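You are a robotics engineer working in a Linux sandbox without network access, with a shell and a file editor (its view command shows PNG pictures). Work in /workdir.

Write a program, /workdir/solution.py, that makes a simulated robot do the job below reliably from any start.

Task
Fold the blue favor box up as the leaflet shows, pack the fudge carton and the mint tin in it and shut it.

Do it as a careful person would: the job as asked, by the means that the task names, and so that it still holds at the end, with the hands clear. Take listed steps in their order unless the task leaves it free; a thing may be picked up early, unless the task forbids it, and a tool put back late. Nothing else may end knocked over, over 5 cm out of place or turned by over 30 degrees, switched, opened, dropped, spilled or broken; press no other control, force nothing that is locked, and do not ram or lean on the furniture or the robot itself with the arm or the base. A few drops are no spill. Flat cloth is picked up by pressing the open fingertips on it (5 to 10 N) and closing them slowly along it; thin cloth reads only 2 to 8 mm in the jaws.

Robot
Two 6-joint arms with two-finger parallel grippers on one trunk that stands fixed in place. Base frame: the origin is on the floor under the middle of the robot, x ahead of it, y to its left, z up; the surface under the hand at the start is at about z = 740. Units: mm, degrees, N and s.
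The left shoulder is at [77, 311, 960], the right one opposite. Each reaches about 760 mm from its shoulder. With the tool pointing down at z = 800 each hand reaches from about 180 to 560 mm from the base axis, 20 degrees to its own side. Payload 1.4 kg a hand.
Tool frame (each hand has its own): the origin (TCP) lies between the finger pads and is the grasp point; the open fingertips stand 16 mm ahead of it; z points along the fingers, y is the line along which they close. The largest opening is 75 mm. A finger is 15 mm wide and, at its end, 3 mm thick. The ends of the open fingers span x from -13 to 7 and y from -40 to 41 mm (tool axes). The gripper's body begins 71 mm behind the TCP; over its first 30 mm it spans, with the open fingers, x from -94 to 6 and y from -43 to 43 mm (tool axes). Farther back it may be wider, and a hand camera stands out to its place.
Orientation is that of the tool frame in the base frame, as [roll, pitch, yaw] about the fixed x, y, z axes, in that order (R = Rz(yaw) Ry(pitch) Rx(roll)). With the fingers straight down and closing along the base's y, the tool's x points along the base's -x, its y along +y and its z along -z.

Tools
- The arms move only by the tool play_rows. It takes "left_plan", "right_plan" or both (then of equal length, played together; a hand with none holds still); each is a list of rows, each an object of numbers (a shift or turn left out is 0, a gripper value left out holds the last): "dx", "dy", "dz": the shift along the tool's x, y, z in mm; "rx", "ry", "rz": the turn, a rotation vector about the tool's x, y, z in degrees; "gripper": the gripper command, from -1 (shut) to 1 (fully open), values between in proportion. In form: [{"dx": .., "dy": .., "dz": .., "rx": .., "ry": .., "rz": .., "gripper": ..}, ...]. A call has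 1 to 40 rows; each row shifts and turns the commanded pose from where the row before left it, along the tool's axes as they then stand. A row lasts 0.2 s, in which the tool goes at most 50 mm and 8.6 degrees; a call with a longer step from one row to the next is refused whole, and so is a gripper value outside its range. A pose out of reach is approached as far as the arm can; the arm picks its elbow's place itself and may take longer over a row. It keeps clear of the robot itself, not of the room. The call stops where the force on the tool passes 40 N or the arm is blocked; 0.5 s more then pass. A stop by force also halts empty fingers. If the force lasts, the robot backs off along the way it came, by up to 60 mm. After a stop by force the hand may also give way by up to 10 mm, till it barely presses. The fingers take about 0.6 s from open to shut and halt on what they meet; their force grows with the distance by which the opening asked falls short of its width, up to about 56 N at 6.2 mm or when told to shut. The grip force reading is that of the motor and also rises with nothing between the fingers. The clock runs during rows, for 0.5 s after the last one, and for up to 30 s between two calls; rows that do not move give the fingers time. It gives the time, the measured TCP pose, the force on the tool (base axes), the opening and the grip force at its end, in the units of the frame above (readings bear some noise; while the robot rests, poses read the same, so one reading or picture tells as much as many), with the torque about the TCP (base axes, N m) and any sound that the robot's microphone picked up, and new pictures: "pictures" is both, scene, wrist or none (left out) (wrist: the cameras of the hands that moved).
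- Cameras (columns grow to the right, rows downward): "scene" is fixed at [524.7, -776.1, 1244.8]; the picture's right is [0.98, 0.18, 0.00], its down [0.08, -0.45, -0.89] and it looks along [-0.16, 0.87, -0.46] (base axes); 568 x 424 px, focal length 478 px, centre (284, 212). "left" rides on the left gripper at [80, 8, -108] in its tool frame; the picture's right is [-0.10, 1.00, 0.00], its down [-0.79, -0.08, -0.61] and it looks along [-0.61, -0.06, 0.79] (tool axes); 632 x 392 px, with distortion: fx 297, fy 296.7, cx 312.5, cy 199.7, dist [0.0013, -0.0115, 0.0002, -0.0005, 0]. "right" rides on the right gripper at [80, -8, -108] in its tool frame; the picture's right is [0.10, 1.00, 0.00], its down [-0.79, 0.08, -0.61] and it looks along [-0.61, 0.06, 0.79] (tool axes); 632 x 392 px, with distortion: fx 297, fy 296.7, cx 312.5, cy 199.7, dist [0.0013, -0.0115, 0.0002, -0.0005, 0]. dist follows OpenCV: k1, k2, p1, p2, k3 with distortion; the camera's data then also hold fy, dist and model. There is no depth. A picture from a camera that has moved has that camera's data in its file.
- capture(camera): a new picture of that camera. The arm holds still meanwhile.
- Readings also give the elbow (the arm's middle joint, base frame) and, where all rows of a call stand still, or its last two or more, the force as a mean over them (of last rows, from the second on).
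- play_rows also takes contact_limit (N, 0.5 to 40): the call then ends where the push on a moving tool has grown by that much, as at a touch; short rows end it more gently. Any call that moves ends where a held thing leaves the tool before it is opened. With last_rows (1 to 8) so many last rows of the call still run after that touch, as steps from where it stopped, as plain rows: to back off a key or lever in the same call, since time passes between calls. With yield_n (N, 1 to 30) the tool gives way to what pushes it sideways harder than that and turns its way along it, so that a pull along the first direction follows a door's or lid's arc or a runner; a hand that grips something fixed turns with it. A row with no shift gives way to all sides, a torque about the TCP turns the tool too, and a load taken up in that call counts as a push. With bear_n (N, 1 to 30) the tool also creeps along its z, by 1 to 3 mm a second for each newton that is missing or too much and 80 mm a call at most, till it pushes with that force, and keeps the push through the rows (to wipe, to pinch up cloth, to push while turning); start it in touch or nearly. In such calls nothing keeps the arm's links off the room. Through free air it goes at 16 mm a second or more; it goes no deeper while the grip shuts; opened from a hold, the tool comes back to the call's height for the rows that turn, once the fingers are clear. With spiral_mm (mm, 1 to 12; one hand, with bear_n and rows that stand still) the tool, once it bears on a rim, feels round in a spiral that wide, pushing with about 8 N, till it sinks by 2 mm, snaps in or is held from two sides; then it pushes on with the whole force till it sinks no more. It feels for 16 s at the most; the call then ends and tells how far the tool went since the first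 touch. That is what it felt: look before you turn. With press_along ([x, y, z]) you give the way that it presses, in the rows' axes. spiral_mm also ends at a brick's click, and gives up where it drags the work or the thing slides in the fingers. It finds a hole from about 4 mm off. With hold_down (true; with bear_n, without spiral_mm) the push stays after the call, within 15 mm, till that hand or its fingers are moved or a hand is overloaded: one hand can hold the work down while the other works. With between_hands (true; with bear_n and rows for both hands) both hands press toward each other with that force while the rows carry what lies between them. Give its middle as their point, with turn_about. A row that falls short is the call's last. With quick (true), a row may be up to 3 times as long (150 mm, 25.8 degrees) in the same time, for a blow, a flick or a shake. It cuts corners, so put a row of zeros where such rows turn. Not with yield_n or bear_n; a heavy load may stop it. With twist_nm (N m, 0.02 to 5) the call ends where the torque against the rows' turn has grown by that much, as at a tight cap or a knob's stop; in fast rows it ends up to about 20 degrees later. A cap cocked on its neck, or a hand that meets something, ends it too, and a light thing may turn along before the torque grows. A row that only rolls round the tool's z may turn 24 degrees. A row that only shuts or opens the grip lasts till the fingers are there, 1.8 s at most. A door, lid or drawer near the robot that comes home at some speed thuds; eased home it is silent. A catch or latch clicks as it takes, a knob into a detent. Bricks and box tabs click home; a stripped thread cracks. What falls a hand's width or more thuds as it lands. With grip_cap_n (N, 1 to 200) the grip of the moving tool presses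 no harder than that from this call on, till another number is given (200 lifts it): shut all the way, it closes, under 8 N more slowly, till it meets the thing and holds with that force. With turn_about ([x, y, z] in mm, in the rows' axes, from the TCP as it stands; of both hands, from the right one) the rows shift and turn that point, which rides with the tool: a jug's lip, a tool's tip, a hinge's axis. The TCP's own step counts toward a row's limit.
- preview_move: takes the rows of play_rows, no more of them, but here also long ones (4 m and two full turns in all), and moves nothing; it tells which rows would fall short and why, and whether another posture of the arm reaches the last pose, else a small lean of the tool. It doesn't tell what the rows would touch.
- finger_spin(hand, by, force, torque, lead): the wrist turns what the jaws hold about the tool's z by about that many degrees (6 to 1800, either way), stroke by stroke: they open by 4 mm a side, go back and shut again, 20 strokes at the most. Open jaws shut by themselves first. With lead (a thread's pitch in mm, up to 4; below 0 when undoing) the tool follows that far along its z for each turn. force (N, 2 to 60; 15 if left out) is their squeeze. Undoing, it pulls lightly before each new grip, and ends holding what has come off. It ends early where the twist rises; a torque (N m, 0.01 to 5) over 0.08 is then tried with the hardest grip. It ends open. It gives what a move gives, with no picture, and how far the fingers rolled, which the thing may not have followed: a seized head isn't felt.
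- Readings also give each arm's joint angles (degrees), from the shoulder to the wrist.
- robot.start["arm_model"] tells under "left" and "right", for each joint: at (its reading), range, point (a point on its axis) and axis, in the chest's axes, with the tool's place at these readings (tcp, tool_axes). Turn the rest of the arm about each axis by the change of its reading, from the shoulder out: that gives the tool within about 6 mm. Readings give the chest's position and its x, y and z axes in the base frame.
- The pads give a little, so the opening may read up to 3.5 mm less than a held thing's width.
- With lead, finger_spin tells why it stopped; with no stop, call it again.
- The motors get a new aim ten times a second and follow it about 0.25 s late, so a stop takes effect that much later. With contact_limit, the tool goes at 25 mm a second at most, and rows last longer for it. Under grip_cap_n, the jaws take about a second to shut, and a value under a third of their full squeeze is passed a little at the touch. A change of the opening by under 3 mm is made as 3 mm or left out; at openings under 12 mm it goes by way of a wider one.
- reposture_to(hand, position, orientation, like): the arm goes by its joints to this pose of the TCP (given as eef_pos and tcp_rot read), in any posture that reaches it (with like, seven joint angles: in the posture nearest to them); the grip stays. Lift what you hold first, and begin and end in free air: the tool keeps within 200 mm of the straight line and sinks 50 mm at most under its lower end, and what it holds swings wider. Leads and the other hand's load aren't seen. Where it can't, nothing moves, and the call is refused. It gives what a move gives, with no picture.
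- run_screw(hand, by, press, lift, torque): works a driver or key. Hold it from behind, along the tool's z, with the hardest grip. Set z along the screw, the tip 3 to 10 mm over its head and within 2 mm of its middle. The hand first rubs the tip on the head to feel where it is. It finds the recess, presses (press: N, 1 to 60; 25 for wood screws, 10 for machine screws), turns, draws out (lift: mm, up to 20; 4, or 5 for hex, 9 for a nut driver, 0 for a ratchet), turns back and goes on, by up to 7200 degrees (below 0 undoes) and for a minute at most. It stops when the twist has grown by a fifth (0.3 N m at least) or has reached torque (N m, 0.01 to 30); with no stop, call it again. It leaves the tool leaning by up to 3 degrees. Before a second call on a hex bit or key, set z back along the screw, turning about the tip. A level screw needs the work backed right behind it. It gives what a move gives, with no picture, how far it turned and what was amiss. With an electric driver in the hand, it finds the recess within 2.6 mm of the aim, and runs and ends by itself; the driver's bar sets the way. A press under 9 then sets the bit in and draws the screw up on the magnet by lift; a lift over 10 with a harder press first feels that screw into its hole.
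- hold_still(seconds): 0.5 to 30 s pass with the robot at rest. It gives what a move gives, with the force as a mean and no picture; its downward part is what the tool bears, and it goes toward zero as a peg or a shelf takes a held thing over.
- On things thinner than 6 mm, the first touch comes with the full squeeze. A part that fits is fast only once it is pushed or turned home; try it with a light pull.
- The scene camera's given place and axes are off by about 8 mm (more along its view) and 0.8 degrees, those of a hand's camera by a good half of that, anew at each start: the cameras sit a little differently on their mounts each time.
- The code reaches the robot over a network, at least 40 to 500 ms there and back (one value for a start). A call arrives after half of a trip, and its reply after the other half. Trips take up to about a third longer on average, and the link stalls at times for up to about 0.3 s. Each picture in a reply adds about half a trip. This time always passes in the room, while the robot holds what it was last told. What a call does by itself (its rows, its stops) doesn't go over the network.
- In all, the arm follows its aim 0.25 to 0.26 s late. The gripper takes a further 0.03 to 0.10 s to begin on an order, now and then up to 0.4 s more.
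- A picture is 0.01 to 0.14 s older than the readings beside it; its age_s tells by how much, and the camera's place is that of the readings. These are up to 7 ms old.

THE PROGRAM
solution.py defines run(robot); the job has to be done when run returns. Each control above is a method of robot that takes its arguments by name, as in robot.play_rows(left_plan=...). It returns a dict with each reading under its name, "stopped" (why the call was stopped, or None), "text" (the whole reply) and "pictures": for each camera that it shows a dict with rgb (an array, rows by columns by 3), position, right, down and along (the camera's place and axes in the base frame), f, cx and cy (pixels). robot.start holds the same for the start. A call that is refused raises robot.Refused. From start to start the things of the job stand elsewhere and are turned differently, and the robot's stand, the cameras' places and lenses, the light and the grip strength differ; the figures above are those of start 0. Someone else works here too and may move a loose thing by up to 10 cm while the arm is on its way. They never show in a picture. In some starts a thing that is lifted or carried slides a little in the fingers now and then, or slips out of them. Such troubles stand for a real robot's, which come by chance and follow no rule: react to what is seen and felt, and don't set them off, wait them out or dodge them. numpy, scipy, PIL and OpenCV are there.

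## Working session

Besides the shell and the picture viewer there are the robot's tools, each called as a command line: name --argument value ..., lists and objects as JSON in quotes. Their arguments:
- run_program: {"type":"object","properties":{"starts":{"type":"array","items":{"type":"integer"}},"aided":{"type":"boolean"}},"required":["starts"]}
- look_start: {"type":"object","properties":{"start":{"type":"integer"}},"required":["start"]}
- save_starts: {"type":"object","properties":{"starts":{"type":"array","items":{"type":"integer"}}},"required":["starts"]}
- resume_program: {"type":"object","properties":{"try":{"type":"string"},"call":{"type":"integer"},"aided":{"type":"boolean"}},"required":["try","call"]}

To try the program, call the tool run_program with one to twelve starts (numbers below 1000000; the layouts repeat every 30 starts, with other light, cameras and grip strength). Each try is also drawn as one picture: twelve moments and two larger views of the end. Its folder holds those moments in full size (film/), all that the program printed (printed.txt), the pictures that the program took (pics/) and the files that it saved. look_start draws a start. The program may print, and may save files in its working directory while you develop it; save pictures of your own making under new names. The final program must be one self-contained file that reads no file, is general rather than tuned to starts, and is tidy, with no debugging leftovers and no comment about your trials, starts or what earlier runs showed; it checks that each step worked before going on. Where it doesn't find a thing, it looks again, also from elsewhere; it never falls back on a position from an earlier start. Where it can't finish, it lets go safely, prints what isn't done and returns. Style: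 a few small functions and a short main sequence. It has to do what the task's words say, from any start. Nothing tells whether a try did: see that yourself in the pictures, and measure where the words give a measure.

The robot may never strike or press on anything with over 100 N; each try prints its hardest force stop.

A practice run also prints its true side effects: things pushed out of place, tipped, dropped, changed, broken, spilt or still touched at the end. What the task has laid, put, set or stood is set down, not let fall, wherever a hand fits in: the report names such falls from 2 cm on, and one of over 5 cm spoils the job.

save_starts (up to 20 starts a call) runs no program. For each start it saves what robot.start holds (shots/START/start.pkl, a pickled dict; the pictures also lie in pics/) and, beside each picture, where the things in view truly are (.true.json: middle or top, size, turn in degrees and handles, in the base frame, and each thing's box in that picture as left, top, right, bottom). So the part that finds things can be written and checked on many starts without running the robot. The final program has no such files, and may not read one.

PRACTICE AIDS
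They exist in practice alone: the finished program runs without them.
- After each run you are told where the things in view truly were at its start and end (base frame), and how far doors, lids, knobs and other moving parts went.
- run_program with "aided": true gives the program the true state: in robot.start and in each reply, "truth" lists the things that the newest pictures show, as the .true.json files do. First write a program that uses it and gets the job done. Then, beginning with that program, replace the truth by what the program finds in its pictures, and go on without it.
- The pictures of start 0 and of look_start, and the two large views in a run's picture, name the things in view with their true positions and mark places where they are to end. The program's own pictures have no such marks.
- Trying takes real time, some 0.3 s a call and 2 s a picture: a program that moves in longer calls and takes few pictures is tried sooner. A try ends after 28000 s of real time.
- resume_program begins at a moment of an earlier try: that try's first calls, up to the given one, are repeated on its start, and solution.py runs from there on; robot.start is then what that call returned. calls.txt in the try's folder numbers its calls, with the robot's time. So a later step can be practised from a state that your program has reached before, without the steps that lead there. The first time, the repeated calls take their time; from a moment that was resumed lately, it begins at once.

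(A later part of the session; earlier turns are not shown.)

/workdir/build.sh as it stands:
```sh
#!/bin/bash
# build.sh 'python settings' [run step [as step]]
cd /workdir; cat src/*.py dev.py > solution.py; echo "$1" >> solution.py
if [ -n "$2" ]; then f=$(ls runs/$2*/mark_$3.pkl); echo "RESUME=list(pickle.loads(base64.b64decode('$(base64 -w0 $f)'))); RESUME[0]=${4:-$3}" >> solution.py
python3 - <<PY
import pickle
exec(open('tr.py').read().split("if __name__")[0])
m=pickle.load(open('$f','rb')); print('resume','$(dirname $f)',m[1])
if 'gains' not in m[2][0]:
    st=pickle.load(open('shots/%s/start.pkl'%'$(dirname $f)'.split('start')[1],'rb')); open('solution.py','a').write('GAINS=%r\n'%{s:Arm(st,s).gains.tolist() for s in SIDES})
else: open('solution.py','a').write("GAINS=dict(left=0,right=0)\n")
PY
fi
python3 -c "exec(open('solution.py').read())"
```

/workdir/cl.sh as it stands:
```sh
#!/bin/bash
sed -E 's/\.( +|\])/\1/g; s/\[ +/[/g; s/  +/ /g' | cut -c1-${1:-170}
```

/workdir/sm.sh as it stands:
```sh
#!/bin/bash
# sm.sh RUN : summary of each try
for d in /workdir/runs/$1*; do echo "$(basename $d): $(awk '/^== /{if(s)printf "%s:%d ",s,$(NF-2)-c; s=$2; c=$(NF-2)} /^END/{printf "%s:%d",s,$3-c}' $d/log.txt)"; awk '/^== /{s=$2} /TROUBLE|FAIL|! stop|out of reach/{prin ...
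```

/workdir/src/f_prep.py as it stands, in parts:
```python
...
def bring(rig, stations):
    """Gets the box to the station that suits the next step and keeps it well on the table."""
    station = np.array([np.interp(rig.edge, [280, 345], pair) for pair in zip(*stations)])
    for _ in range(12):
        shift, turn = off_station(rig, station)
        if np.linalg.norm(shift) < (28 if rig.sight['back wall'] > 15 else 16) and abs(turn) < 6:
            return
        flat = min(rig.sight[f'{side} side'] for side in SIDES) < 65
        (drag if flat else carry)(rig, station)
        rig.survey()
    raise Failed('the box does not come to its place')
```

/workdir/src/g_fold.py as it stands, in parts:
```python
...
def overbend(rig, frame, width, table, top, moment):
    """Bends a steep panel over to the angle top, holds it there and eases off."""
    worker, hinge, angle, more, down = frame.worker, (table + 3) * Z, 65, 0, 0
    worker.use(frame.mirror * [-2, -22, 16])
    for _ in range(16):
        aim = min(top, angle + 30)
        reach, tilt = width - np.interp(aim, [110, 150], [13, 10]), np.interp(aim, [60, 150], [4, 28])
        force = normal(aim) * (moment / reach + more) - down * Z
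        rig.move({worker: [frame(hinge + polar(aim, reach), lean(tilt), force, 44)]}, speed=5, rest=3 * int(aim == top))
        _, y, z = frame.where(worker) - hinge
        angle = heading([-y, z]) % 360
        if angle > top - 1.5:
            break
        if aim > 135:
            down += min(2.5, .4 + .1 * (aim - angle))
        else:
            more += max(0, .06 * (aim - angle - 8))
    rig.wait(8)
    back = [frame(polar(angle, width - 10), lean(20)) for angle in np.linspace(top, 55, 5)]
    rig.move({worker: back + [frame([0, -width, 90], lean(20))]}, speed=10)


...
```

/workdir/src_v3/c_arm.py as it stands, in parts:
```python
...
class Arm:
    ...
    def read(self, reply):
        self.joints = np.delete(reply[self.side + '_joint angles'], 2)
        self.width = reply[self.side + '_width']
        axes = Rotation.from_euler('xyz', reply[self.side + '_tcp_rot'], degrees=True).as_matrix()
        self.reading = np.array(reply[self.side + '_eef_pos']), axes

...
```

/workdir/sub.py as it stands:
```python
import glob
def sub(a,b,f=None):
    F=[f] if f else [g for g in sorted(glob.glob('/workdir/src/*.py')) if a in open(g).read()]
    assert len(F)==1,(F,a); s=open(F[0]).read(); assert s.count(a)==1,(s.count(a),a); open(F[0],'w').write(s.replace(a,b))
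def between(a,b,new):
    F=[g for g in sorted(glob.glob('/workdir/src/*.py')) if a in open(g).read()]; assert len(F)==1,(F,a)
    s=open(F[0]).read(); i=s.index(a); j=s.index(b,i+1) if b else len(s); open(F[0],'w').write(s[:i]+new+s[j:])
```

run_program --starts '[315,314,318,414,302,306]' --aided true

```text
start 315: the program ran to its end; ended at 1442 s after 659 calls; force stops 0; side effects: none; picture: runs/137_start315/film.png
truly, at the start (base frame, mm): blue favor box middle [364.0, 48.0, 741.0], turned -87.0 degrees; fudge carton middle [456.0, 378.0, 749.0], turned 118.0 degrees; blue favor box inside top [365.0, 48.0, 743.0], turned -87.0 degrees; mint tin middle [474.0, -160.0, 749.0], turned 130.0 degrees; three-shaped numeral middle [399.0, 944.0, 748.0], turned -83.0 degrees
truly, at the end (base frame, mm): blue favor box wall top middle [350.0, 104.0, 793.0], turned to 86.3 degrees (shut 90.0, open 0.0); blue favor box front wall middle [350.0, 107.0, 767.0], turned to 89.4 degrees (shut 90.0, open 0.0); blue favor box inner wall middle [351.0, 100.0, 768.0], turned to 92.9 degrees (shut 90.0, open 0.0); blue favor box lid flap middle [352.0, 96.0, 766.0], turned to 84.7 degrees (shut 90.0, open 0.0); blue favor box back wall middle [368.0, -16.0, 767.0], turned to 87.7 degrees (shut 90.0, open 0.0); blue favor box lid middle [360.0, 39.0, 790.0], turned to 95.0 degrees (shut 90.0, open 0.0); blue favor box left side middle [444.0, 58.0, 767.0], turned to 91.3 degrees (shut 90.0, open 0.0); blue favor box right lid wing middle [279.0, 29.0, 771.0], turned to 92.2 degrees (shut 90.0, open 0.0); blue favor box right side middle [273.0, 34.0, 767.0], turned to 90.0 degrees (shut 90.0, open 0.0); leaflet middle [770.0, 83.0, 873.0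], turned -96.0 degrees
truly, parts that move: blue favor box left side turns from 90 (shut) to 0 (open) degrees: -0 at the start, -0 to 157 on the way, 91.3 at the end; blue favor box left back ear turns from 90 (shut) to 0 (open) degrees: 0 at the start, -66 to 147.9 on the way, 89.5 at the end; blue favor box right side turns from 90 (shut) to 0 (open) degrees: -0 at the start, -0 to 147.6 on the way, 90 at the end; blue favor box left front ear turns from 90 (shut) to 0 (open) degrees: -0 at the start, -62.5 to 150.5 on the way, 89.6 at the end; blue favor box right back ear turns from 90 (shut) to 0 (open) degrees: 0 at the start, -31.5 to 147 on the way, 89.5 at the end; blue favor box back wall turns from 90 (shut) to 0 (open) degrees: -0 at the start, -3.1 to 90.5 on the way, 87.7 at the end; blue favor box right front ear turns from 90 (shut) to 0 (open) degrees: -0 at the start, -31.6 to 150.3 on the way, 89.6 at the end; blue favor box left lid wing turns from 90 (shut) to 0 (open) degrees: 0 at the start, 0 to 159.2 on the way, 93.7 at the end
Trouble while trying to fold the right lid wing: the panel slipped off the finger
Trouble while trying to fold the lid flap: the panel slipped off the finger
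The box is folded, packed and shut.

start 314: the program ran to its end; ended at 1545 s after 616 calls; force stops 0; side effects: none; picture: runs/137_start314/film.png
truly, at the start (base frame, mm): blue favor box middle [352.0, -76.0, 741.0], turned -73.0 degrees; fudge carton middle [467.0, 298.0, 749.0], turned 135.0 degrees; blue favor box inside top [354.0, -75.0, 743.0], turned -73.0 degrees; mint tin middle [435.0, -275.0, 749.0], turned 44.0 degrees; blue favor box left side middle [319.0, 32.0, 741.0], turned to -0.0 degrees (shut 90.0, open 0.0); blue favor box left back ear middle [402.0, 57.0, 741.0], turned to 0.0 degrees (shut 90.0, open 0.0); blue favor box left front ear middle [235.0, 5.0, 741.0], turned to -0.0 degrees (shut 90.0, open 0.0); blue favor box left lid wing middle [487.0, 72.0, 741.0], turned to 0.0 degrees (shut 90.0, open 0.0); blue favor box back wall middle [436.0, -49.0, 741.0], turned to -0.0 degrees (shut 90.0, open 0.0); blue favor box front wall middle [269.0, -102.0, 741.0], turned to -0.0 degrees (shut 90.0, open 0.0); blue favor box wall top middle [242.0, -110.0, 741.0], turned to -0.0 degrees (shut 90.0, open 0.0); blue favor box lid middle [514.0, -25.0, 741.0], turned to -0.0 degrees (shut 90.0, open 0.0); blue favor box inner wall middle [214.0, -119.0, 741.0], turned to -0.0 degrees (shut 90.0, open 0.0); blue favor box lid flap middle [588.0, -2.0, 741.0], turned to -0.0 degrees (shut 90.0, open 0.0); blue favor box right side middle [386.0, -183.0, 741.0], turned to -0.0 degrees (shut 90.0, open 0.0); blue favor box right back ear middle [469.0, -156.0, 741.0], turned to 0.0 degrees (shut 90.0, open 0.0)
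truly, at the end (base frame, mm): blue favor box middle [351.0, 42.0, 741.0], turned -171.0 degrees; blue favor box wall top middle [341.0, 100.0, 792.0], turned to 93.4 degrees (shut 90.0, open 0.0); blue favor box front wall middle [341.0, 103.0, 767.0], turned to 89.5 degrees (shut 90.0, open 0.0); blue favor box inner wall middle [342.0, 96.0, 767.0], turned to 85.7 degrees (shut 90.0, open 0.0); blue favor box lid flap middle [343.0, 91.0, 768.0], turned to 85.6 degrees (shut 90.0, open 0.0); blue favor box back wall middle [361.0, -20.0, 767.0], turned to 87.6 degrees (shut 90.0, open 0.0); blue favor box lid middle [352.0, 35.0, 791.0], turned to 94.1 degrees (shut 90.0, open 0.0); blue favor box left lid wing middle [432.0, 51.0, 772.0], turned to 92.0 degrees (shut 90.0, open 0.0); blue favor box left side middle [436.0, 56.0, 767.0], turned to 90.5 degrees (shut 90.0, open 0.0); blue favor box right lid wing middle [271.0, 24.0, 772.0], turned to 91.5 degrees (shut 90.0, open 0.0); blue favor box right side middle [265.0, 28.0, 767.0], turned to 89.7 degrees (shut 90.0, open 0.0); leaflet middle [772.0, -40.0, 873.0], turned -110.0 degrees
truly, parts that move: blue favor box left side turns from 90 (shut) to 0 (open) degrees: -0 at the start, -0 to 157.3 on the way, 90.5 at the end; blue favor box left back ear turns from 90 (shut) to 0 (open) degrees: 0 at the start, -66.9 to 145.3 on the way, 89.5 at the end; blue favor box left front ear turns from 90 (shut) to 0 (open) degrees: -0 at the start, -63.4 to 150.6 on the way, 89.6 at the end; blue favor box left lid wing turns from 90 (shut) to 0 (open) degrees: 0 at the start, 0 to 155.6 on the way, 92 at the end; blue favor box back wall turns from 90 (shut) to 0 (open) degrees: -0 at the start, -4.1 to 90.5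 on the way, 87.6 at the end; blue favor box front wall turns from 90 (shut) to 0 (open) degrees: -0 at the start, -0 to 90.6 on the way, 89.5 at the end; blue favor box wall top turns from 90 (shut) to 0 (open) degrees: -0 at the start, -0 to 98.8 on the way, 93.4 at the end; blue favor box lid turns from 90 (shut) to 0 (open) degrees: -0 at the start, -0.1 to 94.2 on the way, 94.1 at the end
The box is folded, packed and shut.

start 318: the program ran to its end; ended at 1386 s after 590 calls; force stops 0; side effects: none; picture: runs/137_start318/film.png
truly, at the start (base frame, mm): blue favor box middle [447.0, -149.0, 741.0], turned -41.0 degrees; fudge carton middle [430.0, 136.0, 749.0], turned -81.0 degrees; blue favor box inside top [449.0, -148.0, 743.0], turned -41.0 degrees; mint tin middle [350.0, -424.0, 749.0], turned 179.0 degrees; blue favor box left side middle [363.0, -75.0, 741.0], turned to -0.0 degrees (shut 90.0, open 0.0); blue favor box left front ear middle [306.0, -141.0, 741.0], turned to -0.0 degrees (shut 90.0, open 0.0); blue favor box left back ear middle [420.0, -10.0, 741.0], turned to 0.0 degrees (shut 90.0, open 0.0); blue favor box inner wall middle [352.0, -258.0, 741.0], turned to -0.0 degrees (shut 90.0, open 0.0); blue favor box wall top middle [371.0, -236.0, 741.0], turned to -0.0 degrees (shut 90.0, open 0.0); blue favor box front wall middle [390.0, -215.0, 741.0], turned to -0.0 degrees (shut 90.0, open 0.0); blue favor box left lid wing middle [485.0, 47.0, 741.0], turned to 0.0 degrees (shut 90.0, open 0.0); blue favor box back wall middle [505.0, -83.0, 741.0], turned to -0.0 degrees (shut 90.0, open 0.0); blue favor box right front ear middle [474.0, -289.0, 741.0], turned to -0.0 degrees (shut 90.0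, open 0.0); blue favor box lid middle [559.0, -22.0, 741.0], turned to -0.0 degrees (shut 90.0, open 0.0); blue favor box right side middle [532.0, -223.0, 741.0], turned to -0.0 degrees (shut 90.0, open 0.0); blue favor box lid flap middle [610.0, 37.0, 741.0], turned to 0.0 degrees (shut 90.0, open 0.0)
truly, at the end (base frame, mm): blue favor box wall top middle [362.0, 107.0, 792.0], turned to 93.5 degrees (shut 90.0, open 0.0); blue favor box front wall middle [361.0, 110.0, 767.0], turned to 89.5 degrees (shut 90.0, open 0.0); blue favor box inner wall middle [362.0, 103.0, 767.0], turned to 85.7 degrees (shut 90.0, open 0.0); blue favor box lid flap middle [363.0, 98.0, 765.0], turned to 84.3 degrees (shut 90.0, open 0.0); blue favor box back wall middle [378.0, -13.0, 767.0], turned to 87.7 degrees (shut 90.0, open 0.0); blue favor box lid middle [371.0, 42.0, 789.0], turned to 95.4 degrees (shut 90.0, open 0.0); blue favor box left lid wing middle [450.0, 54.0, 771.0], turned to 95.5 degrees (shut 90.0, open 0.0); blue favor box left side middle [456.0, 60.0, 767.0], turned to 89.8 degrees (shut 90.0, open 0.0); blue favor box right lid wing middle [291.0, 33.0, 771.0], turned to 94.8 degrees (shut 90.0, open 0.0); blue favor box right side middle [284.0, 37.0, 767.0], turned to 89.8 degrees (shut 90.0, open 0.0)
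truly, parts that move: blue favor box left side turns from 90 (shut) to 0 (open) degrees: -0 at the start, -0 to 148.4 on the way, 89.8 at the end; blue favor box left front ear turns from 90 (shut) to 0 (open) degrees: -0 at the start, -34.7 to 149.8 on the way, 89.6 at the end; blue favor box left back ear turns from 90 (shut) to 0 (open) degrees: 0 at the start, -34.7 to 135.9 on the way, 89.5 at the end; blue favor box inner wall turns from 90 (shut) to 0 (open) degrees: -0 at the start, -0.8 to 110.3 on the way, 85.7 at the end; blue favor box wall top turns from 90 (shut) to 0 (open) degrees: -0 at the start, -0 to 98.5 on the way, 93.5 at the end; blue favor box front wall turns from 90 (shut) to 0 (open) degrees: -0 at the start, -0 to 90.6 on the way, 89.5 at the end; blue favor box left lid wing turns from 90 (shut) to 0 (open) degrees: 0 at the start, 0 to 161.6 on the way, 95.5 at the end; blue favor box back wall turns from 90 (shut) to 0 (open) degrees: -0 at the start, -6.3 to 90.5 on the way, 87.7 at the end
The box is folded, packed and shut.

start 414: the program ran to its end; ended at 1296 s after 602 calls; force stops 0; side effects: none; picture: runs/137_start414/film.png
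truly, at the start (base frame, mm): blue favor box middle [419.0, -89.0, 741.0], turned -107.0 degrees; fudge carton middle [453.0, 126.0, 749.0], turned 150.0 degrees; blue favor box inside top [421.0, -89.0, 743.0], turned -107.0 degrees; mint tin middle [429.0, -415.0, 749.0], turned 37.0 degrees; blue favor box inner wall middle [281.0, -46.0, 741.0], turned to -0.0 degrees (shut 90.0, open 0.0); blue favor box wall top middle [308.0, -54.0, 741.0], turned to -0.0 degrees (shut 90.0, open 0.0); blue favor box left front ear middle [369.0, 44.0, 741.0], turned to -0.0 degrees (shut 90.0, open 0.0); blue favor box front wall middle [336.0, -63.0, 741.0], turned to -0.0 degrees (shut 90.0, open 0.0); blue favor box right side middle [386.0, -196.0, 741.0], turned to -0.0 degrees (shut 90.0, open 0.0); blue favor box right front ear middle [302.0, -170.0, 741.0], turned to -0.0 degrees (shut 90.0, open 0.0); blue favor box right back ear middle [469.0, -221.0, 741.0], turned to 0.0 degrees (shut 90.0, open 0.0); blue favor box left side middle [452.0, 18.0, 741.0], turned to -0.0 degrees (shut 90.0, open 0.0); blue favor box right lid wing middle [554.0, -236.0, 741.0], turned to 0.0 degrees (shut 90.0, open 0.0); blue favor box back wall middle [502.0, -115.0, 741.0], turned to -0.0 degrees (shut 90.0, open 0.0); blue favor box left back ear middle [535.0, -8.0, 741.0], turned to 0.0 degrees (shut 90.0, open 0.0); blue favor box lid middle [581.0, -139.0, 741.0], turned to -0.0 degrees (shut 90.0, open 0.0)
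truly, at the end (base frame, mm): blue favor box middle [359.0, 41.0, 741.0], turned -172.0 degrees; blue favor box wall top middle [352.0, 99.0, 792.0], turned to 92.7 degrees (shut 90.0, open 0.0); blue favor box front wall middle [351.0, 103.0, 767.0], turned to 89.5 degrees (shut 90.0, open 0.0); blue favor box inner wall middle [352.0, 95.0, 767.0], turned to 86.5 degrees (shut 90.0, open 0.0); blue favor box lid flap middle [353.0, 91.0, 767.0], turned to 85.2 degrees (shut 90.0, open 0.0); blue favor box back wall middle [368.0, -21.0, 767.0], turned to 87.7 degrees (shut 90.0, open 0.0); blue favor box lid middle [360.0, 34.0, 790.0], turned to 94.5 degrees (shut 90.0, open 0.0); blue favor box left lid wing middle [441.0, 47.0, 772.0], turned to 92.8 degrees (shut 90.0, open 0.0); blue favor box left side middle [445.0, 53.0, 767.0], turned to 91.1 degrees (shut 90.0, open 0.0); blue favor box right lid wing middle [280.0, 26.0, 772.0], turned to 94.3 degrees (shut 90.0, open 0.0); blue favor box right side middle [274.0, 30.0, 767.0], turned to 89.7 degrees (shut 90.0, open 0.0)
truly, parts that move: blue favor box inner wall turns from 90 (shut) to 0 (open) degrees: -0 at the start, -0.6 to 111.9 on the way, 86.5 at the end; blue favor box wall top turns from 90 (shut) to 0 (open) degrees: -0 at the start, -0 to 98.7 on the way, 92.7 at the end; blue favor box left front ear turns from 90 (shut) to 0 (open) degrees: -0 at the start, -63.2 to 150 on the way, 89.6 at the end; blue favor box front wall turns from 90 (shut) to 0 (open) degrees: -0 at the start, -0 to 90.6 on the way, 89.5 at the end; blue favor box right side turns from 90 (shut) to 0 (open) degrees: -0 at the start, -0 to 151.3 on the way, 89.7 at the end; blue favor box right front ear turns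 from 90 (shut) to 0 (open) degrees: -0 at the start, -45.9 to 150.4 on the way, 89.6 at the end; blue favor box right back ear turns from 90 (shut) to 0 (open) degrees: 0 at the start, -45.8 to 148.5 on the way, 89.5 at the end; blue favor box left side turns from 90 (shut) to 0 (open) degrees: -0 at the start, -0 to 157.1 on the way, 91.1 at the end
The box is folded, packed and shut.

start 302: the program ran to its end; ended at 1406 s after 601 calls; force stops 0; side effects: none; picture: runs/137_start302/film.png
truly, at the start (base frame, mm): blue favor box middle [390.0, -116.0, 741.0], turned -52.0 degrees; fudge carton middle [298.0, 129.0, 749.0], turned 153.0 degrees; blue favor box inside top [391.0, -115.0, 743.0], turned -52.0 degrees; mint tin middle [475.0, -373.0, 749.0], turned -26.0 degrees; blue favor box left side middle [320.0, -28.0, 741.0], turned to -0.0 degrees (shut 90.0, open 0.0); blue favor box left back ear middle [388.0, 26.0, 741.0], turned to 0.0 degrees (shut 90.0, open 0.0); blue favor box left front ear middle [252.0, -83.0, 741.0], turned to -0.0 degrees (shut 90.0, open 0.0); blue favor box left lid wing middle [462.0, 70.0, 741.0], turned to 0.0 degrees (shut 90.0, open 0.0); blue favor box back wall middle [458.0, -62.0, 741.0], turned to -0.0 degrees (shut 90.0, open 0.0); blue favor box front wall middle [321.0, -170.0, 741.0], turned to -0.0 degrees (shut 90.0, open 0.0); blue favor box wall top middle [299.0, -188.0, 741.0], turned to -0.0 degrees (shut 90.0, open 0.0); blue favor box inner wall middle [277.0, -206.0, 741.0], turned to -0.0 degrees (shut 90.0, open 0.0); blue favor box lid middle [522.0, -11.0, 741.0], turned to -0.0 degrees (shut 90.0, open 0.0); blue favor box right side middle [460.0, -204.0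, 741.0], turned to -0.0 degrees (shut 90.0, open 0.0); blue favor box lid flap middle [583.0, 37.0, 741.0], turned to 0.0 degrees (shut 90.0, open 0.0); blue favor box right back ear middle [527.0, -150.0, 741.0], turned to 0.0 degrees (shut 90.0, open 0.0)
truly, at the end (base frame, mm): blue favor box wall top middle [357.0, 103.0, 793.0], turned to 86.7 degrees (shut 90.0, open 0.0); blue favor box front wall middle [357.0, 106.0, 767.0], turned to 89.5 degrees (shut 90.0, open 0.0); blue favor box inner wall middle [358.0, 99.0, 768.0], turned to 92.7 degrees (shut 90.0, open 0.0); blue favor box lid flap middle [359.0, 94.0, 769.0], turned to 85.8 degrees (shut 90.0, open 0.0); blue favor box back wall middle [375.0, -17.0, 767.0], turned to 87.6 degrees (shut 90.0, open 0.0); blue favor box lid middle [367.0, 38.0, 791.0], turned to 93.6 degrees (shut 90.0, open 0.0); blue favor box left side middle [451.0, 57.0, 767.0], turned to 90.8 degrees (shut 90.0, open 0.0); blue favor box right lid wing middle [286.0, 28.0, 773.0], turned to 91.3 degrees (shut 90.0, open 0.0); blue favor box right side middle [280.0, 32.0, 767.0], turned to 89.5 degrees (shut 90.0, open 0.0); leaflet middle [768.0, -83.0, 873.0], turned -107.0 degrees
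truly, parts that move: blue favor box left side turns from 90 (shut) to 0 (open) degrees: -0 at the start, -0 to 147.9 on the way, 90.8 at the end; blue favor box left back ear turns from 90 (shut) to 0 (open) degrees: 0 at the start, -32.5 to 145.2 on the way, 89.5 at the end; blue favor box left front ear turns from 90 (shut) to 0 (open) degrees: -0 at the start, -32.5 to 151.1 on the way, 89.6 at the end; blue favor box left lid wing turns from 90 (shut) to 0 (open) degrees: 0 at the start, 0 to 156.3 on the way, 92.6 at the end; blue favor box back wall turns from 90 (shut) to 0 (open) degrees: -0 at the start, -4.3 to 90.5 on the way, 87.6 at the end; blue favor box front wall turns from 90 (shut) to 0 (open) degrees: -0 at the start, -0 to 90.6 on the way, 89.5 at the end; blue favor box wall top turns from 90 (shut) to 0 (open) degrees: -0 at the start, -0 to 98.6 on the way, 86.7 at the end; blue favor box inner wall turns from 90 (shut) to 0 (open) degrees: -0 at the start, -0 to 111.7 on the way, 92.7 at the end
The box is folded, packed and shut.

start 306: the program ran to its end; ended at 1448 s after 673 calls; force stops 0; side effects: none; picture: runs/137_start306/film.png
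truly, at the start (base frame, mm): blue favor box middle [452.0, -58.0, 741.0], turned -90.0 degrees; fudge carton middle [496.0, 172.0, 749.0], turned -12.0 degrees; blue favor box inside top [454.0, -58.0, 743.0], turned -90.0 degrees; mint tin middle [470.0, -261.0, 749.0], turned 165.0 degrees; blue favor box right front ear middle [365.0, -170.0, 741.0], turned to -0.0 degrees (shut 90.0, open 0.0)
truly, at the end (base frame, mm): blue favor box wall top middle [347.0, 110.0, 793.0], turned to 83.4 degrees (shut 90.0, open 0.0); blue favor box front wall middle [347.0, 114.0, 767.0], turned to 89.5 degrees (shut 90.0, open 0.0); blue favor box inner wall middle [348.0, 107.0, 768.0], turned to 95.8 degrees (shut 90.0, open 0.0); blue favor box lid flap middle [348.0, 102.0, 769.0], turned to 86.1 degrees (shut 90.0, open 0.0); blue favor box back wall middle [366.0, -9.0, 767.0], turned to 87.6 degrees (shut 90.0, open 0.0); blue favor box lid middle [357.0, 46.0, 791.0], turned to 93.6 degrees (shut 90.0, open 0.0); blue favor box left lid wing middle [437.0, 61.0, 773.0], turned to 92.3 degrees (shut 90.0, open 0.0); blue favor box left side middle [442.0, 66.0, 767.0], turned to 89.5 degrees (shut 90.0, open 0.0); blue favor box right lid wing middle [277.0, 35.0, 773.0], turned to 92.2 degrees (shut 90.0, open 0.0); blue favor box right side middle [270.0, 39.0, 767.0], turned to 89.5 degrees (shut 90.0, open 0.0)
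truly, parts that move: blue favor box right front ear turns from 90 (shut) to 0 (open) degrees: -0 at the start, -35.8 to 150 on the way, 89.6 at the end; blue favor box right side turns from 90 (shut) to 0 (open) degrees: -0 at the start, -0 to 148.7 on the way, 89.5 at the end; blue favor box left front ear turns from 90 (shut) to 0 (open) degrees: -0 at the start, -63.3 to 150.3 on the way, 89.6 at the end; blue favor box front wall turns from 90 (shut) to 0 (open) degrees: -0 at the start, -0.1 to 90.5 on the way, 89.5 at the end; blue favor box wall top turns from 90 (shut) to 0 (open) degrees: -0 at the start, -0.1 to 98.7 on the way, 83.4 at the end; blue favor box left side turns from 90 (shut) to 0 (open) degrees: -0 at the start, -0 to 157.3 on the way, 89.5 at the end; blue favor box inner wall turns from 90 (shut) to 0 (open) degrees: -0 at the start, -0 to 111.2 on the way, 95.8 at the end; blue favor box right back ear turns from 90 (shut) to 0 (open) degrees: 0 at the start, -35.7 to 148 on the way, 89.4 at the end
Trouble while trying to fold the left side: the box does not come to its place
The box is folded, packed and shut.
```

```bash
cd /workdir; ./sm.sh 137; grep -B7 "TROUBLE.*slipped" runs/137_start315/log.txt | ./cl.sh 110 | sed -E "s/\['step.*//"; awk '/^== 4/,/^== 5/' runs/137_start306/log.txt | grep -E "bring|step|TROUBLE|drag" | ./cl.sh 110 | head -40; grep -h "hold:6" runs/137_*/log.txt | grep -oE "F\[[^]]*\]" | tr -d 'F[].' | awk '{print int(sqrt($1*$1+$2*$2+$3*$3))}' | sort -n | uniq -c | tr '\n' ';'
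```

```text
137_start302: 1:10 2:23 3:25 4:75 5:40 6:42 7:18 8:67 9:18 10:18 11:60 12:32 13:58 14:21 15:27 16:28 17:39
137_start306: 1:10 2:23 3:27 4:127 5:39 6:42 7:18 8:67 9:18 10:32 11:56 12:32 13:59 14:21 15:27 16:36 17:39
 s4 TROUBLE #140 the box does not come to its place ['step:1335', 'bring:926']
137_start314: 1:10 2:25 3:25 4:77 5:41 6:42 7:20 8:67 9:18 10:30 11:56 12:33 13:57 14:21 15:27 16:28 17:39
137_start315: 1:10 2:25 3:23 4:97 5:39 6:42 7:18 8:67 9:18 10:18 11:57 12:52 13:78 14:21 15:27 16:28 17:39
 s12 TROUBLE #428 the panel slipped off the finger ['step:1336', 'fold_wing:1051', 'crease:1037', 'nip:993', 'lift:987']
 s13 TROUBLE #505 the panel slipped off the finger ['step:1336', 'fold_flap:1055', 'crease:1037', 'nip:993', 'lift:987']
137_start318: 1:10 2:23 3:4 4:75 5:41 6:42 7:18 8:67 9:18 10:30 11:58 12:33 13:56 14:21 15:27 16:28 17:39
137_start414: 1:10 2:23 3:6 4:75 5:41 6:42 7:18 8:70 9:18 10:30 11:58 12:37 13:57 14:21 15:27 16:30 17:39
 #422 meet l ok 0.78 [480 5 361] err [4 0 1] wt=69/85 iw=85/95 0s
 423 meet:5 l[-5 -63 -2] d[-5 -3 -2] w56 F[-1 -1 12] 
 424 meet:11 l[-6 -47 -2] d[-6 -5 0] w56 F[-2 -8 10] 
 425 meet:11 l[-6 -41 -2] d[-6 2 1] w56 F[-3 -9 5] 
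 426 lift:16 l[-5 -39 5] d[-5 -1 -5] w57 F[-4 -12 0] rlw=9 
 427 lift:16 l[-5 -37 13] d[-5 -4 -8] w57 F[-4 -12 -0] rlw=21 
 428 lift:16 l[12 13 24] d[12 40 -5] w56 F[-4 -4 1] rlw=4 
 TROUBLE #428 the panel slipped off the finger 
--
 499 meet:5 r[1 -56 -2] d[1 3 -2] w56 F[0 -1 12] 
 500 meet:11 r[0 -48 -2] d[0 -5 0] w56 F[0 -10 13] 
 501 meet:11 r[0 -46 -2] d[0 -3 0] w56 F[1 -9 10] 
 502 meet:11 r[-0 -42 -2] d[-0 0 0] w56 F[-0 -9 8] 
 503 lift:16 r[0 -41 6] d[0 -0 -4] w56 F[7 -9 -3] lf=11 
 504 lift:16 r[-0 -38 13] d[-0 -3 -8] w56 F[-1 -10 -3] lf=16 
 505 lift:16 r[0 14 19] d[0 42 -11] w56 F[0 -0 -3] lf=2 
 TROUBLE #505 the panel slipped off the finger 
 #62 step lr ok 0.91 [458 -62 180] err [6 -4 -0] ls=-1/-0 1s
 #65 drag r ok 0.85 [459 -61 180] err [7 -3 -0] 0s
 #69 bring lr ok 0.95 [364 -4 179] err [8 -4 -0] 1s
 #71 drag lr ok 0.94 [363 -4 179] err [7 -4 -0] 1s
 #75 bring lr ok 0.93 [362 32 139] err [9 -3 -1] 1s
 #77 drag lr ok 0.88 [360 32 140] err [7 -3 -0] 1s
 #81 bring lr ok 0.90 [357 53 114] err [9 -4 -1] 1s
 #83 drag lr ok 0.86 [355 54 115] err [7 -3 -0] 1s
 #88 bring lr ok 0.88 [362 57 95] err [8 -3 -1] 1s
 #90 drag lr ok 0.89 [360 56 95] err [6 -4 -1] 1s
 #95 bring lr ok 0.86 [373 52 77] err [7 -3 -1] 1s
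 #97 drag lr ok 0.89 [372 52 77] err [6 -3 -1] 1s
 #102 bring lr ok 0.86 [380 41 61] err [8 -2 -1] 1s
 #105 drag r ok 0.83 [379 41 61] err [7 -2 -1] 0s
 #109 bring lr ok 0.91 [426 48 62] err [8 -4 -0] 1s
 #111 drag lr ok 0.89 [425 48 62] err [7 -4 -0] 1s
 #115 bring lr ok 0.90 [395 27 44] err [8 -3 -0] 1s
 #118 drag r ok 0.86 [394 27 44] err [7 -3 -0] 0s
 #122 bring lr ok 0.93 [438 41 44] err [6 -4 -1] 1s
 #124 drag lr ok 0.88 [439 40 44] err [7 -5 -1] 1s
 #128 bring lr ok 0.93 [428 14 20] err [6 -5 -1] 1s
 #130 drag lr ok 0.93 [429 14 21] err [7 -5 -0] 1s
 #134 bring lr ok 0.94 [437 -1 7] err [5 -5 -0] 1s
 #136 drag lr ok 0.95 [440 -1 7] err [8 -5 -0] 1s
 #140 bring lr ok 0.94 [457 3 3] err [5 -4 -0] 1s
 TROUBLE #140 the box does not come to its place ['step:1335', 'bring:926']
 #148 step lr ok 0.90 [458 5 3] err [6 -2 -0] ls=-1/0 1s
 #187 step lr ok 0.66 [458 3 3] err [6 -5 -0] ls=91/94 lfe=-17/-35 lbe=-13/-36 1s
      9 16;     12 17;     21 18;     15 19;     10 20;      4 21;      3 22;
```

```bash
cd /workdir; python3 - <<'EOF'
exec(open('sub.py').read())
sub('''    for _ in range(12):
        shift, turn = off_station''','''    for _ in range(16):
        shift, turn = off_station''')
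EOF
sed -n 468,486p runs/131_start414/calls.txt | tr '\n' ';'; echo; awk '/^== 14/,/^== 15/' runs/137_start414/log.txt | ./cl.sh 150 | head -12; sed -n '/^== 14/p' runs/137_start414/log.txt; n=$(awk '/^== 14/{print $(NF-2)}' runs/137_start414/log.txt); sed -n "$((n+1)),$((n+22))p" runs/137_start414/calls.txt | tr '\n' ';'; echo; grep -B6 -A1 "! stop.*40 N" runs/130_start31{4,8}/log.txt | cut -d: -f2- | sed -E 's/^runs[^ ]*//' | ./cl.sh 170
```

```text
468 1033.9 s play_rows;469 1034.7 s play_rows;470 1036.6 s play_rows;471 1039.2 s play_rows;472 1041.6 s play_rows;473 1042.4 s play_rows;474 1044.8 s play_rows;475 1045.8 s play_rows;476 1047.4 s play_rows;477 1050.2 s play_rows;478 1051.4 s play_rows;479 1052.6 s play_rows;480 1053.8 s play_rows;481 1057.0 s play_rows;482 1058.7 s play_rows;483 1059.5 s reposture_to;484 1060.3 s reposture_to;485 1063.7 s play_rows;486 1064.5 s play_rows;
== 14 fold the back wall call 485 t 1056
 #487 step lr ok 0.86 [361 35 98] err [-0 1 0] wt=66/83 iw=85/96 bw=-0/-0 2s
 488 hold:3 l[-5 57 57] d[-5 2 -8] w0 F[0 -0 2] r[1 -109 115] d[1 1 -5] w75 F[-5 -1 -1] lf=55 
 #489 hold lr ok 0.90 [359 36 99] err [-2 2 1] wt=62/83 iw=85/96 1s
 490 hold:5 l[-6 59 13] d[-6 4 -7] w0 F[1 -1 3] 
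 491 hold:6 l[-3 55 3] d[-3 -0 -1] w0 F[0 1 22] wt=94 iw=87 BOX[0 0 -1 0]
 #493 raise_back r ok 0.82 [360 36 99] err [-1 2 1] wt=62/94 0s
 #506 step lr ok 0.90 [360 37 99] err [0 3 -0] wt=61/93 bw=33/33 2s
== 15 pack the fudge carton call 506 t 1110
== 14 fold the back wall call 485 t 1056
486 1058.8 s play_rows;487 1059.5 s play_rows;488 1065.8 s play_rows;489 1066.6 s play_rows;490 1068.5 s play_rows;491 1071.2 s play_rows;492 1073.5 s play_rows;493 1074.3 s play_rows;494 1076.8 s play_rows;495 1077.8 s play_rows;496 1079.3 s play_rows;497 1082.1 s play_rows;498 1084.9 s play_rows;499 1086.7 s play_rows;500 1093.3 s hold_still;501 1096.1 s play_rows;502 1101.1 s play_rows;503 1102.7 s play_rows;504 1106.1 s play_rows;505 1109.3 s play_rows;506 1110.1 s play_rows;507 1113.7 s play_rows;
 #319 fold_ear l ok 0.53 [344 91 452] err [13 1 -0] wt=53/84 iw=57/96 0s
 #329 step lr ok 0.88 [352 92 449] err [11 1 0] wt=52/84 iw=56/96 lbe=87/87 1s
 10 fold the right back ear call 329 t 834
 #331 step lr ok 0.84 [353 93 449] err [12 2 0] wt=51/84 iw=55/96 rbe=-37/-36 1s
 #333 hold rl ok 0.73 [354 93 449] err [13 2 0] fw=96/90 wt=51/84 iw=54/96 1s
 #337 fold_ear l ok 0.89 [354 92 450] err [13 1 1] fw=96/90 wt=51/84 iw=54/96 0s
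 ! stop stopped in row 12 (right hand): the force on the tool passed its limit at 40 N (the readings are from after the stop); the commanded pose is now the measured one
 the force on the tool passed its limit at 40 N (the readings are from after the stop); the commanded pose is now the measured one ['step:1323', 'fold_ear:1062', '_move:1
--
 #110 step lr ok 0.85 [453 13 360] err [-6 2 0] ls=87/88 2s
 5 fold the right side call 110 t 265
 #112 step lr ok 0.79 [450 13 360] err [-9 2 0] rs=-0/0 2s
 #114 hold rl ok 0.89 [451 14 361] err [-8 3 1] 1s
 #118 meet l ok 0.86 [452 15 361] err [-7 2 -0] 0s
 #127 meet l ok 0.82 [452 15 361] err [-7 2 1] 0s
 ! stop stopped in row 6 (left hand): the force on the tool passed its limit at 40 N (the readings are from after the stop); the commanded pose is now the measured one
 the force on the tool passed its limit at 40 N (the readings are from after the stop); the commanded pose is now the measured one ['step:1323', 'fold_side:1036', 'crease
```

```bash
cd /workdir; ./build.sh "VERB=2; KEEP=1; WATCH=('lift','meet','hold','pick','set_down','carry_thing')"
```

```text
(no output)
```

run_program --starts '[330,331,333,334,335,337,338,339,340,341,342,349]' --aided true

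```text
start 330: the program ran to its end; ended at 1331 s after 590 calls; force stops 0; side effects: none; picture: runs/138_start330/film.png
truly, at the start (base frame, mm): blue favor box middle [403.0, -22.0, 741.0], turned 106.0 degrees; fudge carton middle [449.0, 230.0, 749.0], turned -125.0 degrees; blue favor box inside top [401.0, -22.0, 743.0], turned 106.0 degrees; mint tin middle [407.0, -253.0, 749.0], turned -165.0 degrees; blue favor box left back ear middle [349.0, -153.0, 741.0], turned to 0.0 degrees (shut 90.0, open 0.0); blue favor box left side middle [433.0, -130.0, 741.0], turned to -0.0 degrees (shut 90.0, open 0.0); blue favor box left lid wing middle [264.0, -165.0, 741.0], turned to 0.0 degrees (shut 90.0, open 0.0); blue favor box back wall middle [319.0, -45.0, 741.0], turned to -0.0 degrees (shut 90.0, open 0.0); blue favor box lid middle [240.0, -67.0, 741.0], turned to -0.0 degrees (shut 90.0, open 0.0); blue favor box left front ear middle [517.0, -106.0, 741.0], turned to -0.0 degrees (shut 90.0, open 0.0); blue favor box lid flap middle [165.0, -88.0, 741.0], turned to -0.0 degrees (shut 90.0, open 0.0); blue favor box front wall middle [487.0, 1.0, 741.0], turned to -0.0 degrees (shut 90.0, open 0.0); blue favor box wall top middle [515.0, 9.0, 741.0], turned to -0.0 degrees (shut 90.0, open 0.0); blue favor box right back ear middle [289.0, 63.0, 741.0], turned to 0.0 degrees (shut 90.0, open 0.0); blue favor box right lid wing middle [210.0, 29.0, 741.0], turned to 0.0 degrees (shut 90.0, open 0.0); blue favor box right side middle [373.0, 86.0, 741.0], turned to -0.0 degrees (shut 90.0, open 0.0)
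truly, at the end (base frame, mm): blue favor box wall top middle [364.0, 106.0, 793.0], turned to 83.7 degrees (shut 90.0, open 0.0); blue favor box front wall middle [364.0, 109.0, 767.0], turned to 89.5 degrees (shut 90.0, open 0.0); blue favor box inner wall middle [365.0, 102.0, 768.0], turned to 95.8 degrees (shut 90.0, open 0.0); blue favor box lid flap middle [365.0, 98.0, 769.0], turned to 85.8 degrees (shut 90.0, open 0.0); blue favor box back wall middle [381.0, -14.0, 767.0], turned to 87.6 degrees (shut 90.0, open 0.0); blue favor box lid middle [373.0, 41.0, 791.0], turned to 93.5 degrees (shut 90.0, open 0.0); blue favor box left lid wing middle [454.0, 55.0, 773.0], turned to 91.2 degrees (shut 90.0, open 0.0); blue favor box left side middle [458.0, 60.0, 767.0], turned to 90.8 degrees (shut 90.0, open 0.0); blue favor box right lid wing middle [292.0, 32.0, 773.0], turned to 90.5 degrees (shut 90.0, open 0.0); blue favor box right side middle [286.0, 36.0, 767.0], turned to 89.5 degrees (shut 90.0, open 0.0); leaflet middle [789.0, 63.0, 873.0], turned -73.0 degrees
truly, parts that move: blue favor box left back ear turns from 90 (shut) to 0 (open) degrees: 0 at the start, -33.3 to 148 on the way, 89.5 at the end; blue favor box left side turns from 90 (shut) to 0 (open) degrees: -0 at the start, -0 to 148.1 on the way, 90.8 at the end; blue favor box left lid wing turns from 90 (shut) to 0 (open) degrees: 0 at the start, 0 to 153.9 on the way, 91.2 at the end; blue favor box back wall turns from 90 (shut) to 0 (open) degrees: -0 at the start, -3.7 to 90.5 on the way, 87.6 at the end; blue favor box lid turns from 90 (shut) to 0 (open) degrees: -0 at the start, -0.1 to 93.6 on the way, 93.5 at the end; blue favor box left front ear turns from 90 (shut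) to 0 (open) degrees: -0 at the start, -33.4 to 151.4 on the way, 89.6 at the end; blue favor box lid flap turns from 90 (shut) to 0 (open) degrees: -0 at the start, -0 to 108.1 on the way, 85.8 at the end; blue favor box front wall turns from 90 (shut) to 0 (open) degrees: -0 at the start, -0 to 90.5 on the way, 89.5 at the end
The box is folded, packed and shut.

start 331: the program ran to its end; ended at 1353 s after 599 calls; force stops 0; side effects: none; picture: runs/138_start331/film.png
truly, at the start (base frame, mm): blue favor box middle [307.0, 9.0, 741.0], turned 163.0 degrees; fudge carton middle [498.0, 347.0, 749.0], turned 131.0 degrees; blue favor box inside top [306.0, 8.0, 743.0], turned 163.0 degrees; mint tin middle [530.0, -217.0, 749.0], turned -54.0 degrees; blue favor box inner wall middle [349.0, 148.0, 741.0], turned to -0.0 degrees (shut 90.0, open 0.0); blue favor box wall top middle [340.0, 121.0, 741.0], turned to -0.0 degrees (shut 90.0, open 0.0); blue favor box front wall middle [332.0, 93.0, 741.0], turned to -0.0 degrees (shut 90.0, open 0.0); blue favor box right front ear middle [225.0, 126.0, 741.0], turned to -0.0 degrees (shut 90.0, open 0.0); blue favor box left front ear middle [439.0, 61.0, 741.0], turned to -0.0 degrees (shut 90.0, open 0.0); blue favor box left side middle [414.0, -23.0, 741.0], turned to -0.0 degrees (shut 90.0, open 0.0); blue favor box lid flap middle [235.0, -227.0, 741.0], turned to -0.0 degrees (shut 90.0, open 0.0); red plug middle [390.0, -795.0, 747.0], turned -90.0 degrees; blue favor box left lid wing middle [353.0, -185.0, 741.0], turned to 0.0 degrees (shut 90.0, open 0.0); blue favor box back wall middle [282.0, -74.0, 741.0], turned to -0.0 degrees (shut 90.0, open 0.0); blue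 favor box left back ear middle [389.0, -106.0, 741.0], turned to 0.0 degrees (shut 90.0, open 0.0); blue favor box lid middle [258.0, -153.0, 741.0], turned to 0.0 degrees (shut 90.0, open 0.0)
truly, at the end (base frame, mm): blue favor box middle [363.0, 57.0, 741.0], turned -173.0 degrees; blue favor box wall top middle [356.0, 115.0, 792.0], turned to 94.7 degrees (shut 90.0, open 0.0); blue favor box front wall middle [356.0, 118.0, 767.0], turned to 89.5 degrees (shut 90.0, open 0.0); blue favor box inner wall middle [356.0, 111.0, 767.0], turned to 84.5 degrees (shut 90.0, open 0.0); blue favor box lid flap middle [357.0, 107.0, 767.0], turned to 85.1 degrees (shut 90.0, open 0.0); blue favor box back wall middle [371.0, -5.0, 767.0], turned to 87.7 degrees (shut 90.0, open 0.0); blue favor box lid middle [364.0, 50.0, 790.0], turned to 94.6 degrees (shut 90.0, open 0.0); blue favor box left lid wing middle [444.0, 62.0, 772.0], turned to 94.6 degrees (shut 90.0, open 0.0); blue favor box left side middle [449.0, 68.0, 767.0], turned to 91.2 degrees (shut 90.0, open 0.0); blue favor box right lid wing middle [284.0, 42.0, 772.0], turned to 94.4 degrees (shut 90.0, open 0.0); blue favor box right side middle [277.0, 46.0, 767.0], turned to 89.8 degrees (shut 90.0, open 0.0); leaflet middle [727.0, 158.0, 873.0], turned -80.0 degrees
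truly, parts that move: blue favor box inner wall turns from 90 (shut) to 0 (open) degrees: -0 at the start, -0 to 111 on the way, 84.5 at the end; blue favor box wall top turns from 90 (shut) to 0 (open) degrees: -0 at the start, -0 to 98.4 on the way, 94.7 at the end; blue favor box front wall turns from 90 (shut) to 0 (open) degrees: -0 at the start, -0 to 90.5 on the way, 89.5 at the end; blue favor box right front ear turns from 90 (shut) to 0 (open) degrees: -0 at the start, -29.7 to 150.7 on the way, 89.6 at the end; blue favor box left front ear turns from 90 (shut) to 0 (open) degrees: -0 at the start, -44.9 to 151.2 on the way, 89.6 at the end; blue favor box left side turns from 90 (shut) to 0 (open) degrees: -0 at the start, -0 to 151.1 on the way, 91.2 at the end; blue favor box lid flap turns from 90 (shut) to 0 (open) degrees: -0 at the start, -0 to 107.9 on the way, 85.1 at the end; blue favor box left lid wing turns from 90 (shut) to 0 (open) degrees: 0 at the start, 0 to 160 on the way, 94.6 at the end
The box is folded, packed and shut.

start 333: the program ran to its end; ended at 1297 s after 588 calls; force stops 0; side effects: none; picture: runs/138_start333/film.png
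truly, at the start (base frame, mm): blue favor box middle [499.0, 109.0, 741.0], turned -162.0 degrees; fudge carton middle [491.0, 451.0, 749.0], turned 168.0 degrees; blue favor box inside top [500.0, 107.0, 743.0], turned -162.0 degrees; mint tin middle [437.0, -222.0, 749.0], turned 112.0 degrees; blue favor box right back ear middle [419.0, -8.0, 741.0], turned to 0.0 degrees (shut 90.0, open 0.0); blue favor box right lid wing middle [456.0, -85.0, 741.0], turned to 0.0 degrees (shut 90.0, open 0.0); blue favor box right side middle [393.0, 75.0, 741.0], turned to -0.0 degrees (shut 90.0, open 0.0); blue favor box lid middle [551.0, -52.0, 741.0], turned to -0.0 degrees (shut 90.0, open 0.0); blue favor box back wall middle [526.0, 26.0, 741.0], turned to -0.0 degrees (shut 90.0, open 0.0); blue favor box lid flap middle [574.0, -126.0, 741.0], turned to 0.0 degrees (shut 90.0, open 0.0); blue favor box right front ear middle [366.0, 158.0, 741.0], turned to -0.0 degrees (shut 90.0, open 0.0); blue favor box front wall middle [473.0, 192.0, 741.0], turned to -0.0 degrees (shut 90.0, open 0.0); blue favor box left lid wing middle [648.0, -24.0, 741.0], turned to 0.0 degrees (shut 90.0, open 0.0); blue favor box wall top middle [464.0, 220.0, 741.0], turned to -0.0 degrees (shut 90.0, open 0.0); blue favor box left back ear middle [633.0, 60.0, 741.0], turned to 0.0 degrees (shut 90.0, open 0.0); blue favor box inner wall middle [456.0, 247.0, 741.0], turned to -0.0 degrees (shut 90.0, open 0.0)
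truly, at the end (base frame, mm): blue favor box middle [374.0, 49.0, 741.0], turned -172.0 degrees; blue favor box wall top middle [365.0, 107.0, 793.0], turned to 85.3 degrees (shut 90.0, open 0.0); blue favor box front wall middle [365.0, 110.0, 767.0], turned to 89.5 degrees (shut 90.0, open 0.0); blue favor box inner wall middle [366.0, 103.0, 768.0], turned to 93.9 degrees (shut 90.0, open 0.0); blue favor box lid flap middle [367.0, 99.0, 769.0], turned to 86.3 degrees (shut 90.0, open 0.0); blue favor box back wall middle [383.0, -13.0, 767.0], turned to 87.6 degrees (shut 90.0, open 0.0); blue favor box lid middle [375.0, 42.0, 791.0], turned to 93.4 degrees (shut 90.0, open 0.0); blue favor box left side middle [460.0, 61.0, 767.0], turned to 89.6 degrees (shut 90.0, open 0.0); blue favor box right lid wing middle [295.0, 33.0, 773.0], turned to 93.9 degrees (shut 90.0, open 0.0); blue favor box right side middle [288.0, 37.0, 767.0], turned to 89.5 degrees (shut 90.0, open 0.0)
truly, parts that move: blue favor box right back ear turns from 90 (shut) to 0 (open) degrees: 0 at the start, -66.2 to 148.6 on the way, 89.4 at the end; blue favor box right lid wing turns from 90 (shut) to 0 (open) degrees: 0 at the start, 0 to 158.4 on the way, 93.9 at the end; blue favor box right side turns from 90 (shut) to 0 (open) degrees: -0 at the start, -0 to 157.1 on the way, 89.5 at the end; blue favor box lid turns from 90 (shut) to 0 (open) degrees: -0 at the start, -0.3 to 93.4 on the way, 93.4 at the end; blue favor box back wall turns from 90 (shut) to 0 (open) degrees: -0 at the start, -7.4 to 90.5 on the way, 87.6 at the end; blue favor box lid flap turns from 90 (shut) to 0 (open) degrees: 0 at the start, 0 to 108.8 on the way, 86.3 at the end; blue favor box right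 front ear turns from 90 (shut) to 0 (open) degrees: -0 at the start, -63.5 to 151 on the way, 89.6 at the end; blue favor box front wall turns from 90 (shut) to 0 (open) degrees: -0 at the start, -0 to 90.5 on the way, 89.5 at the end
The box is folded, packed and shut.

start 334: the program ran to its end; ended at 1550 s after 686 calls; force stops 0; side effects: none; picture: runs/138_start334/film.png
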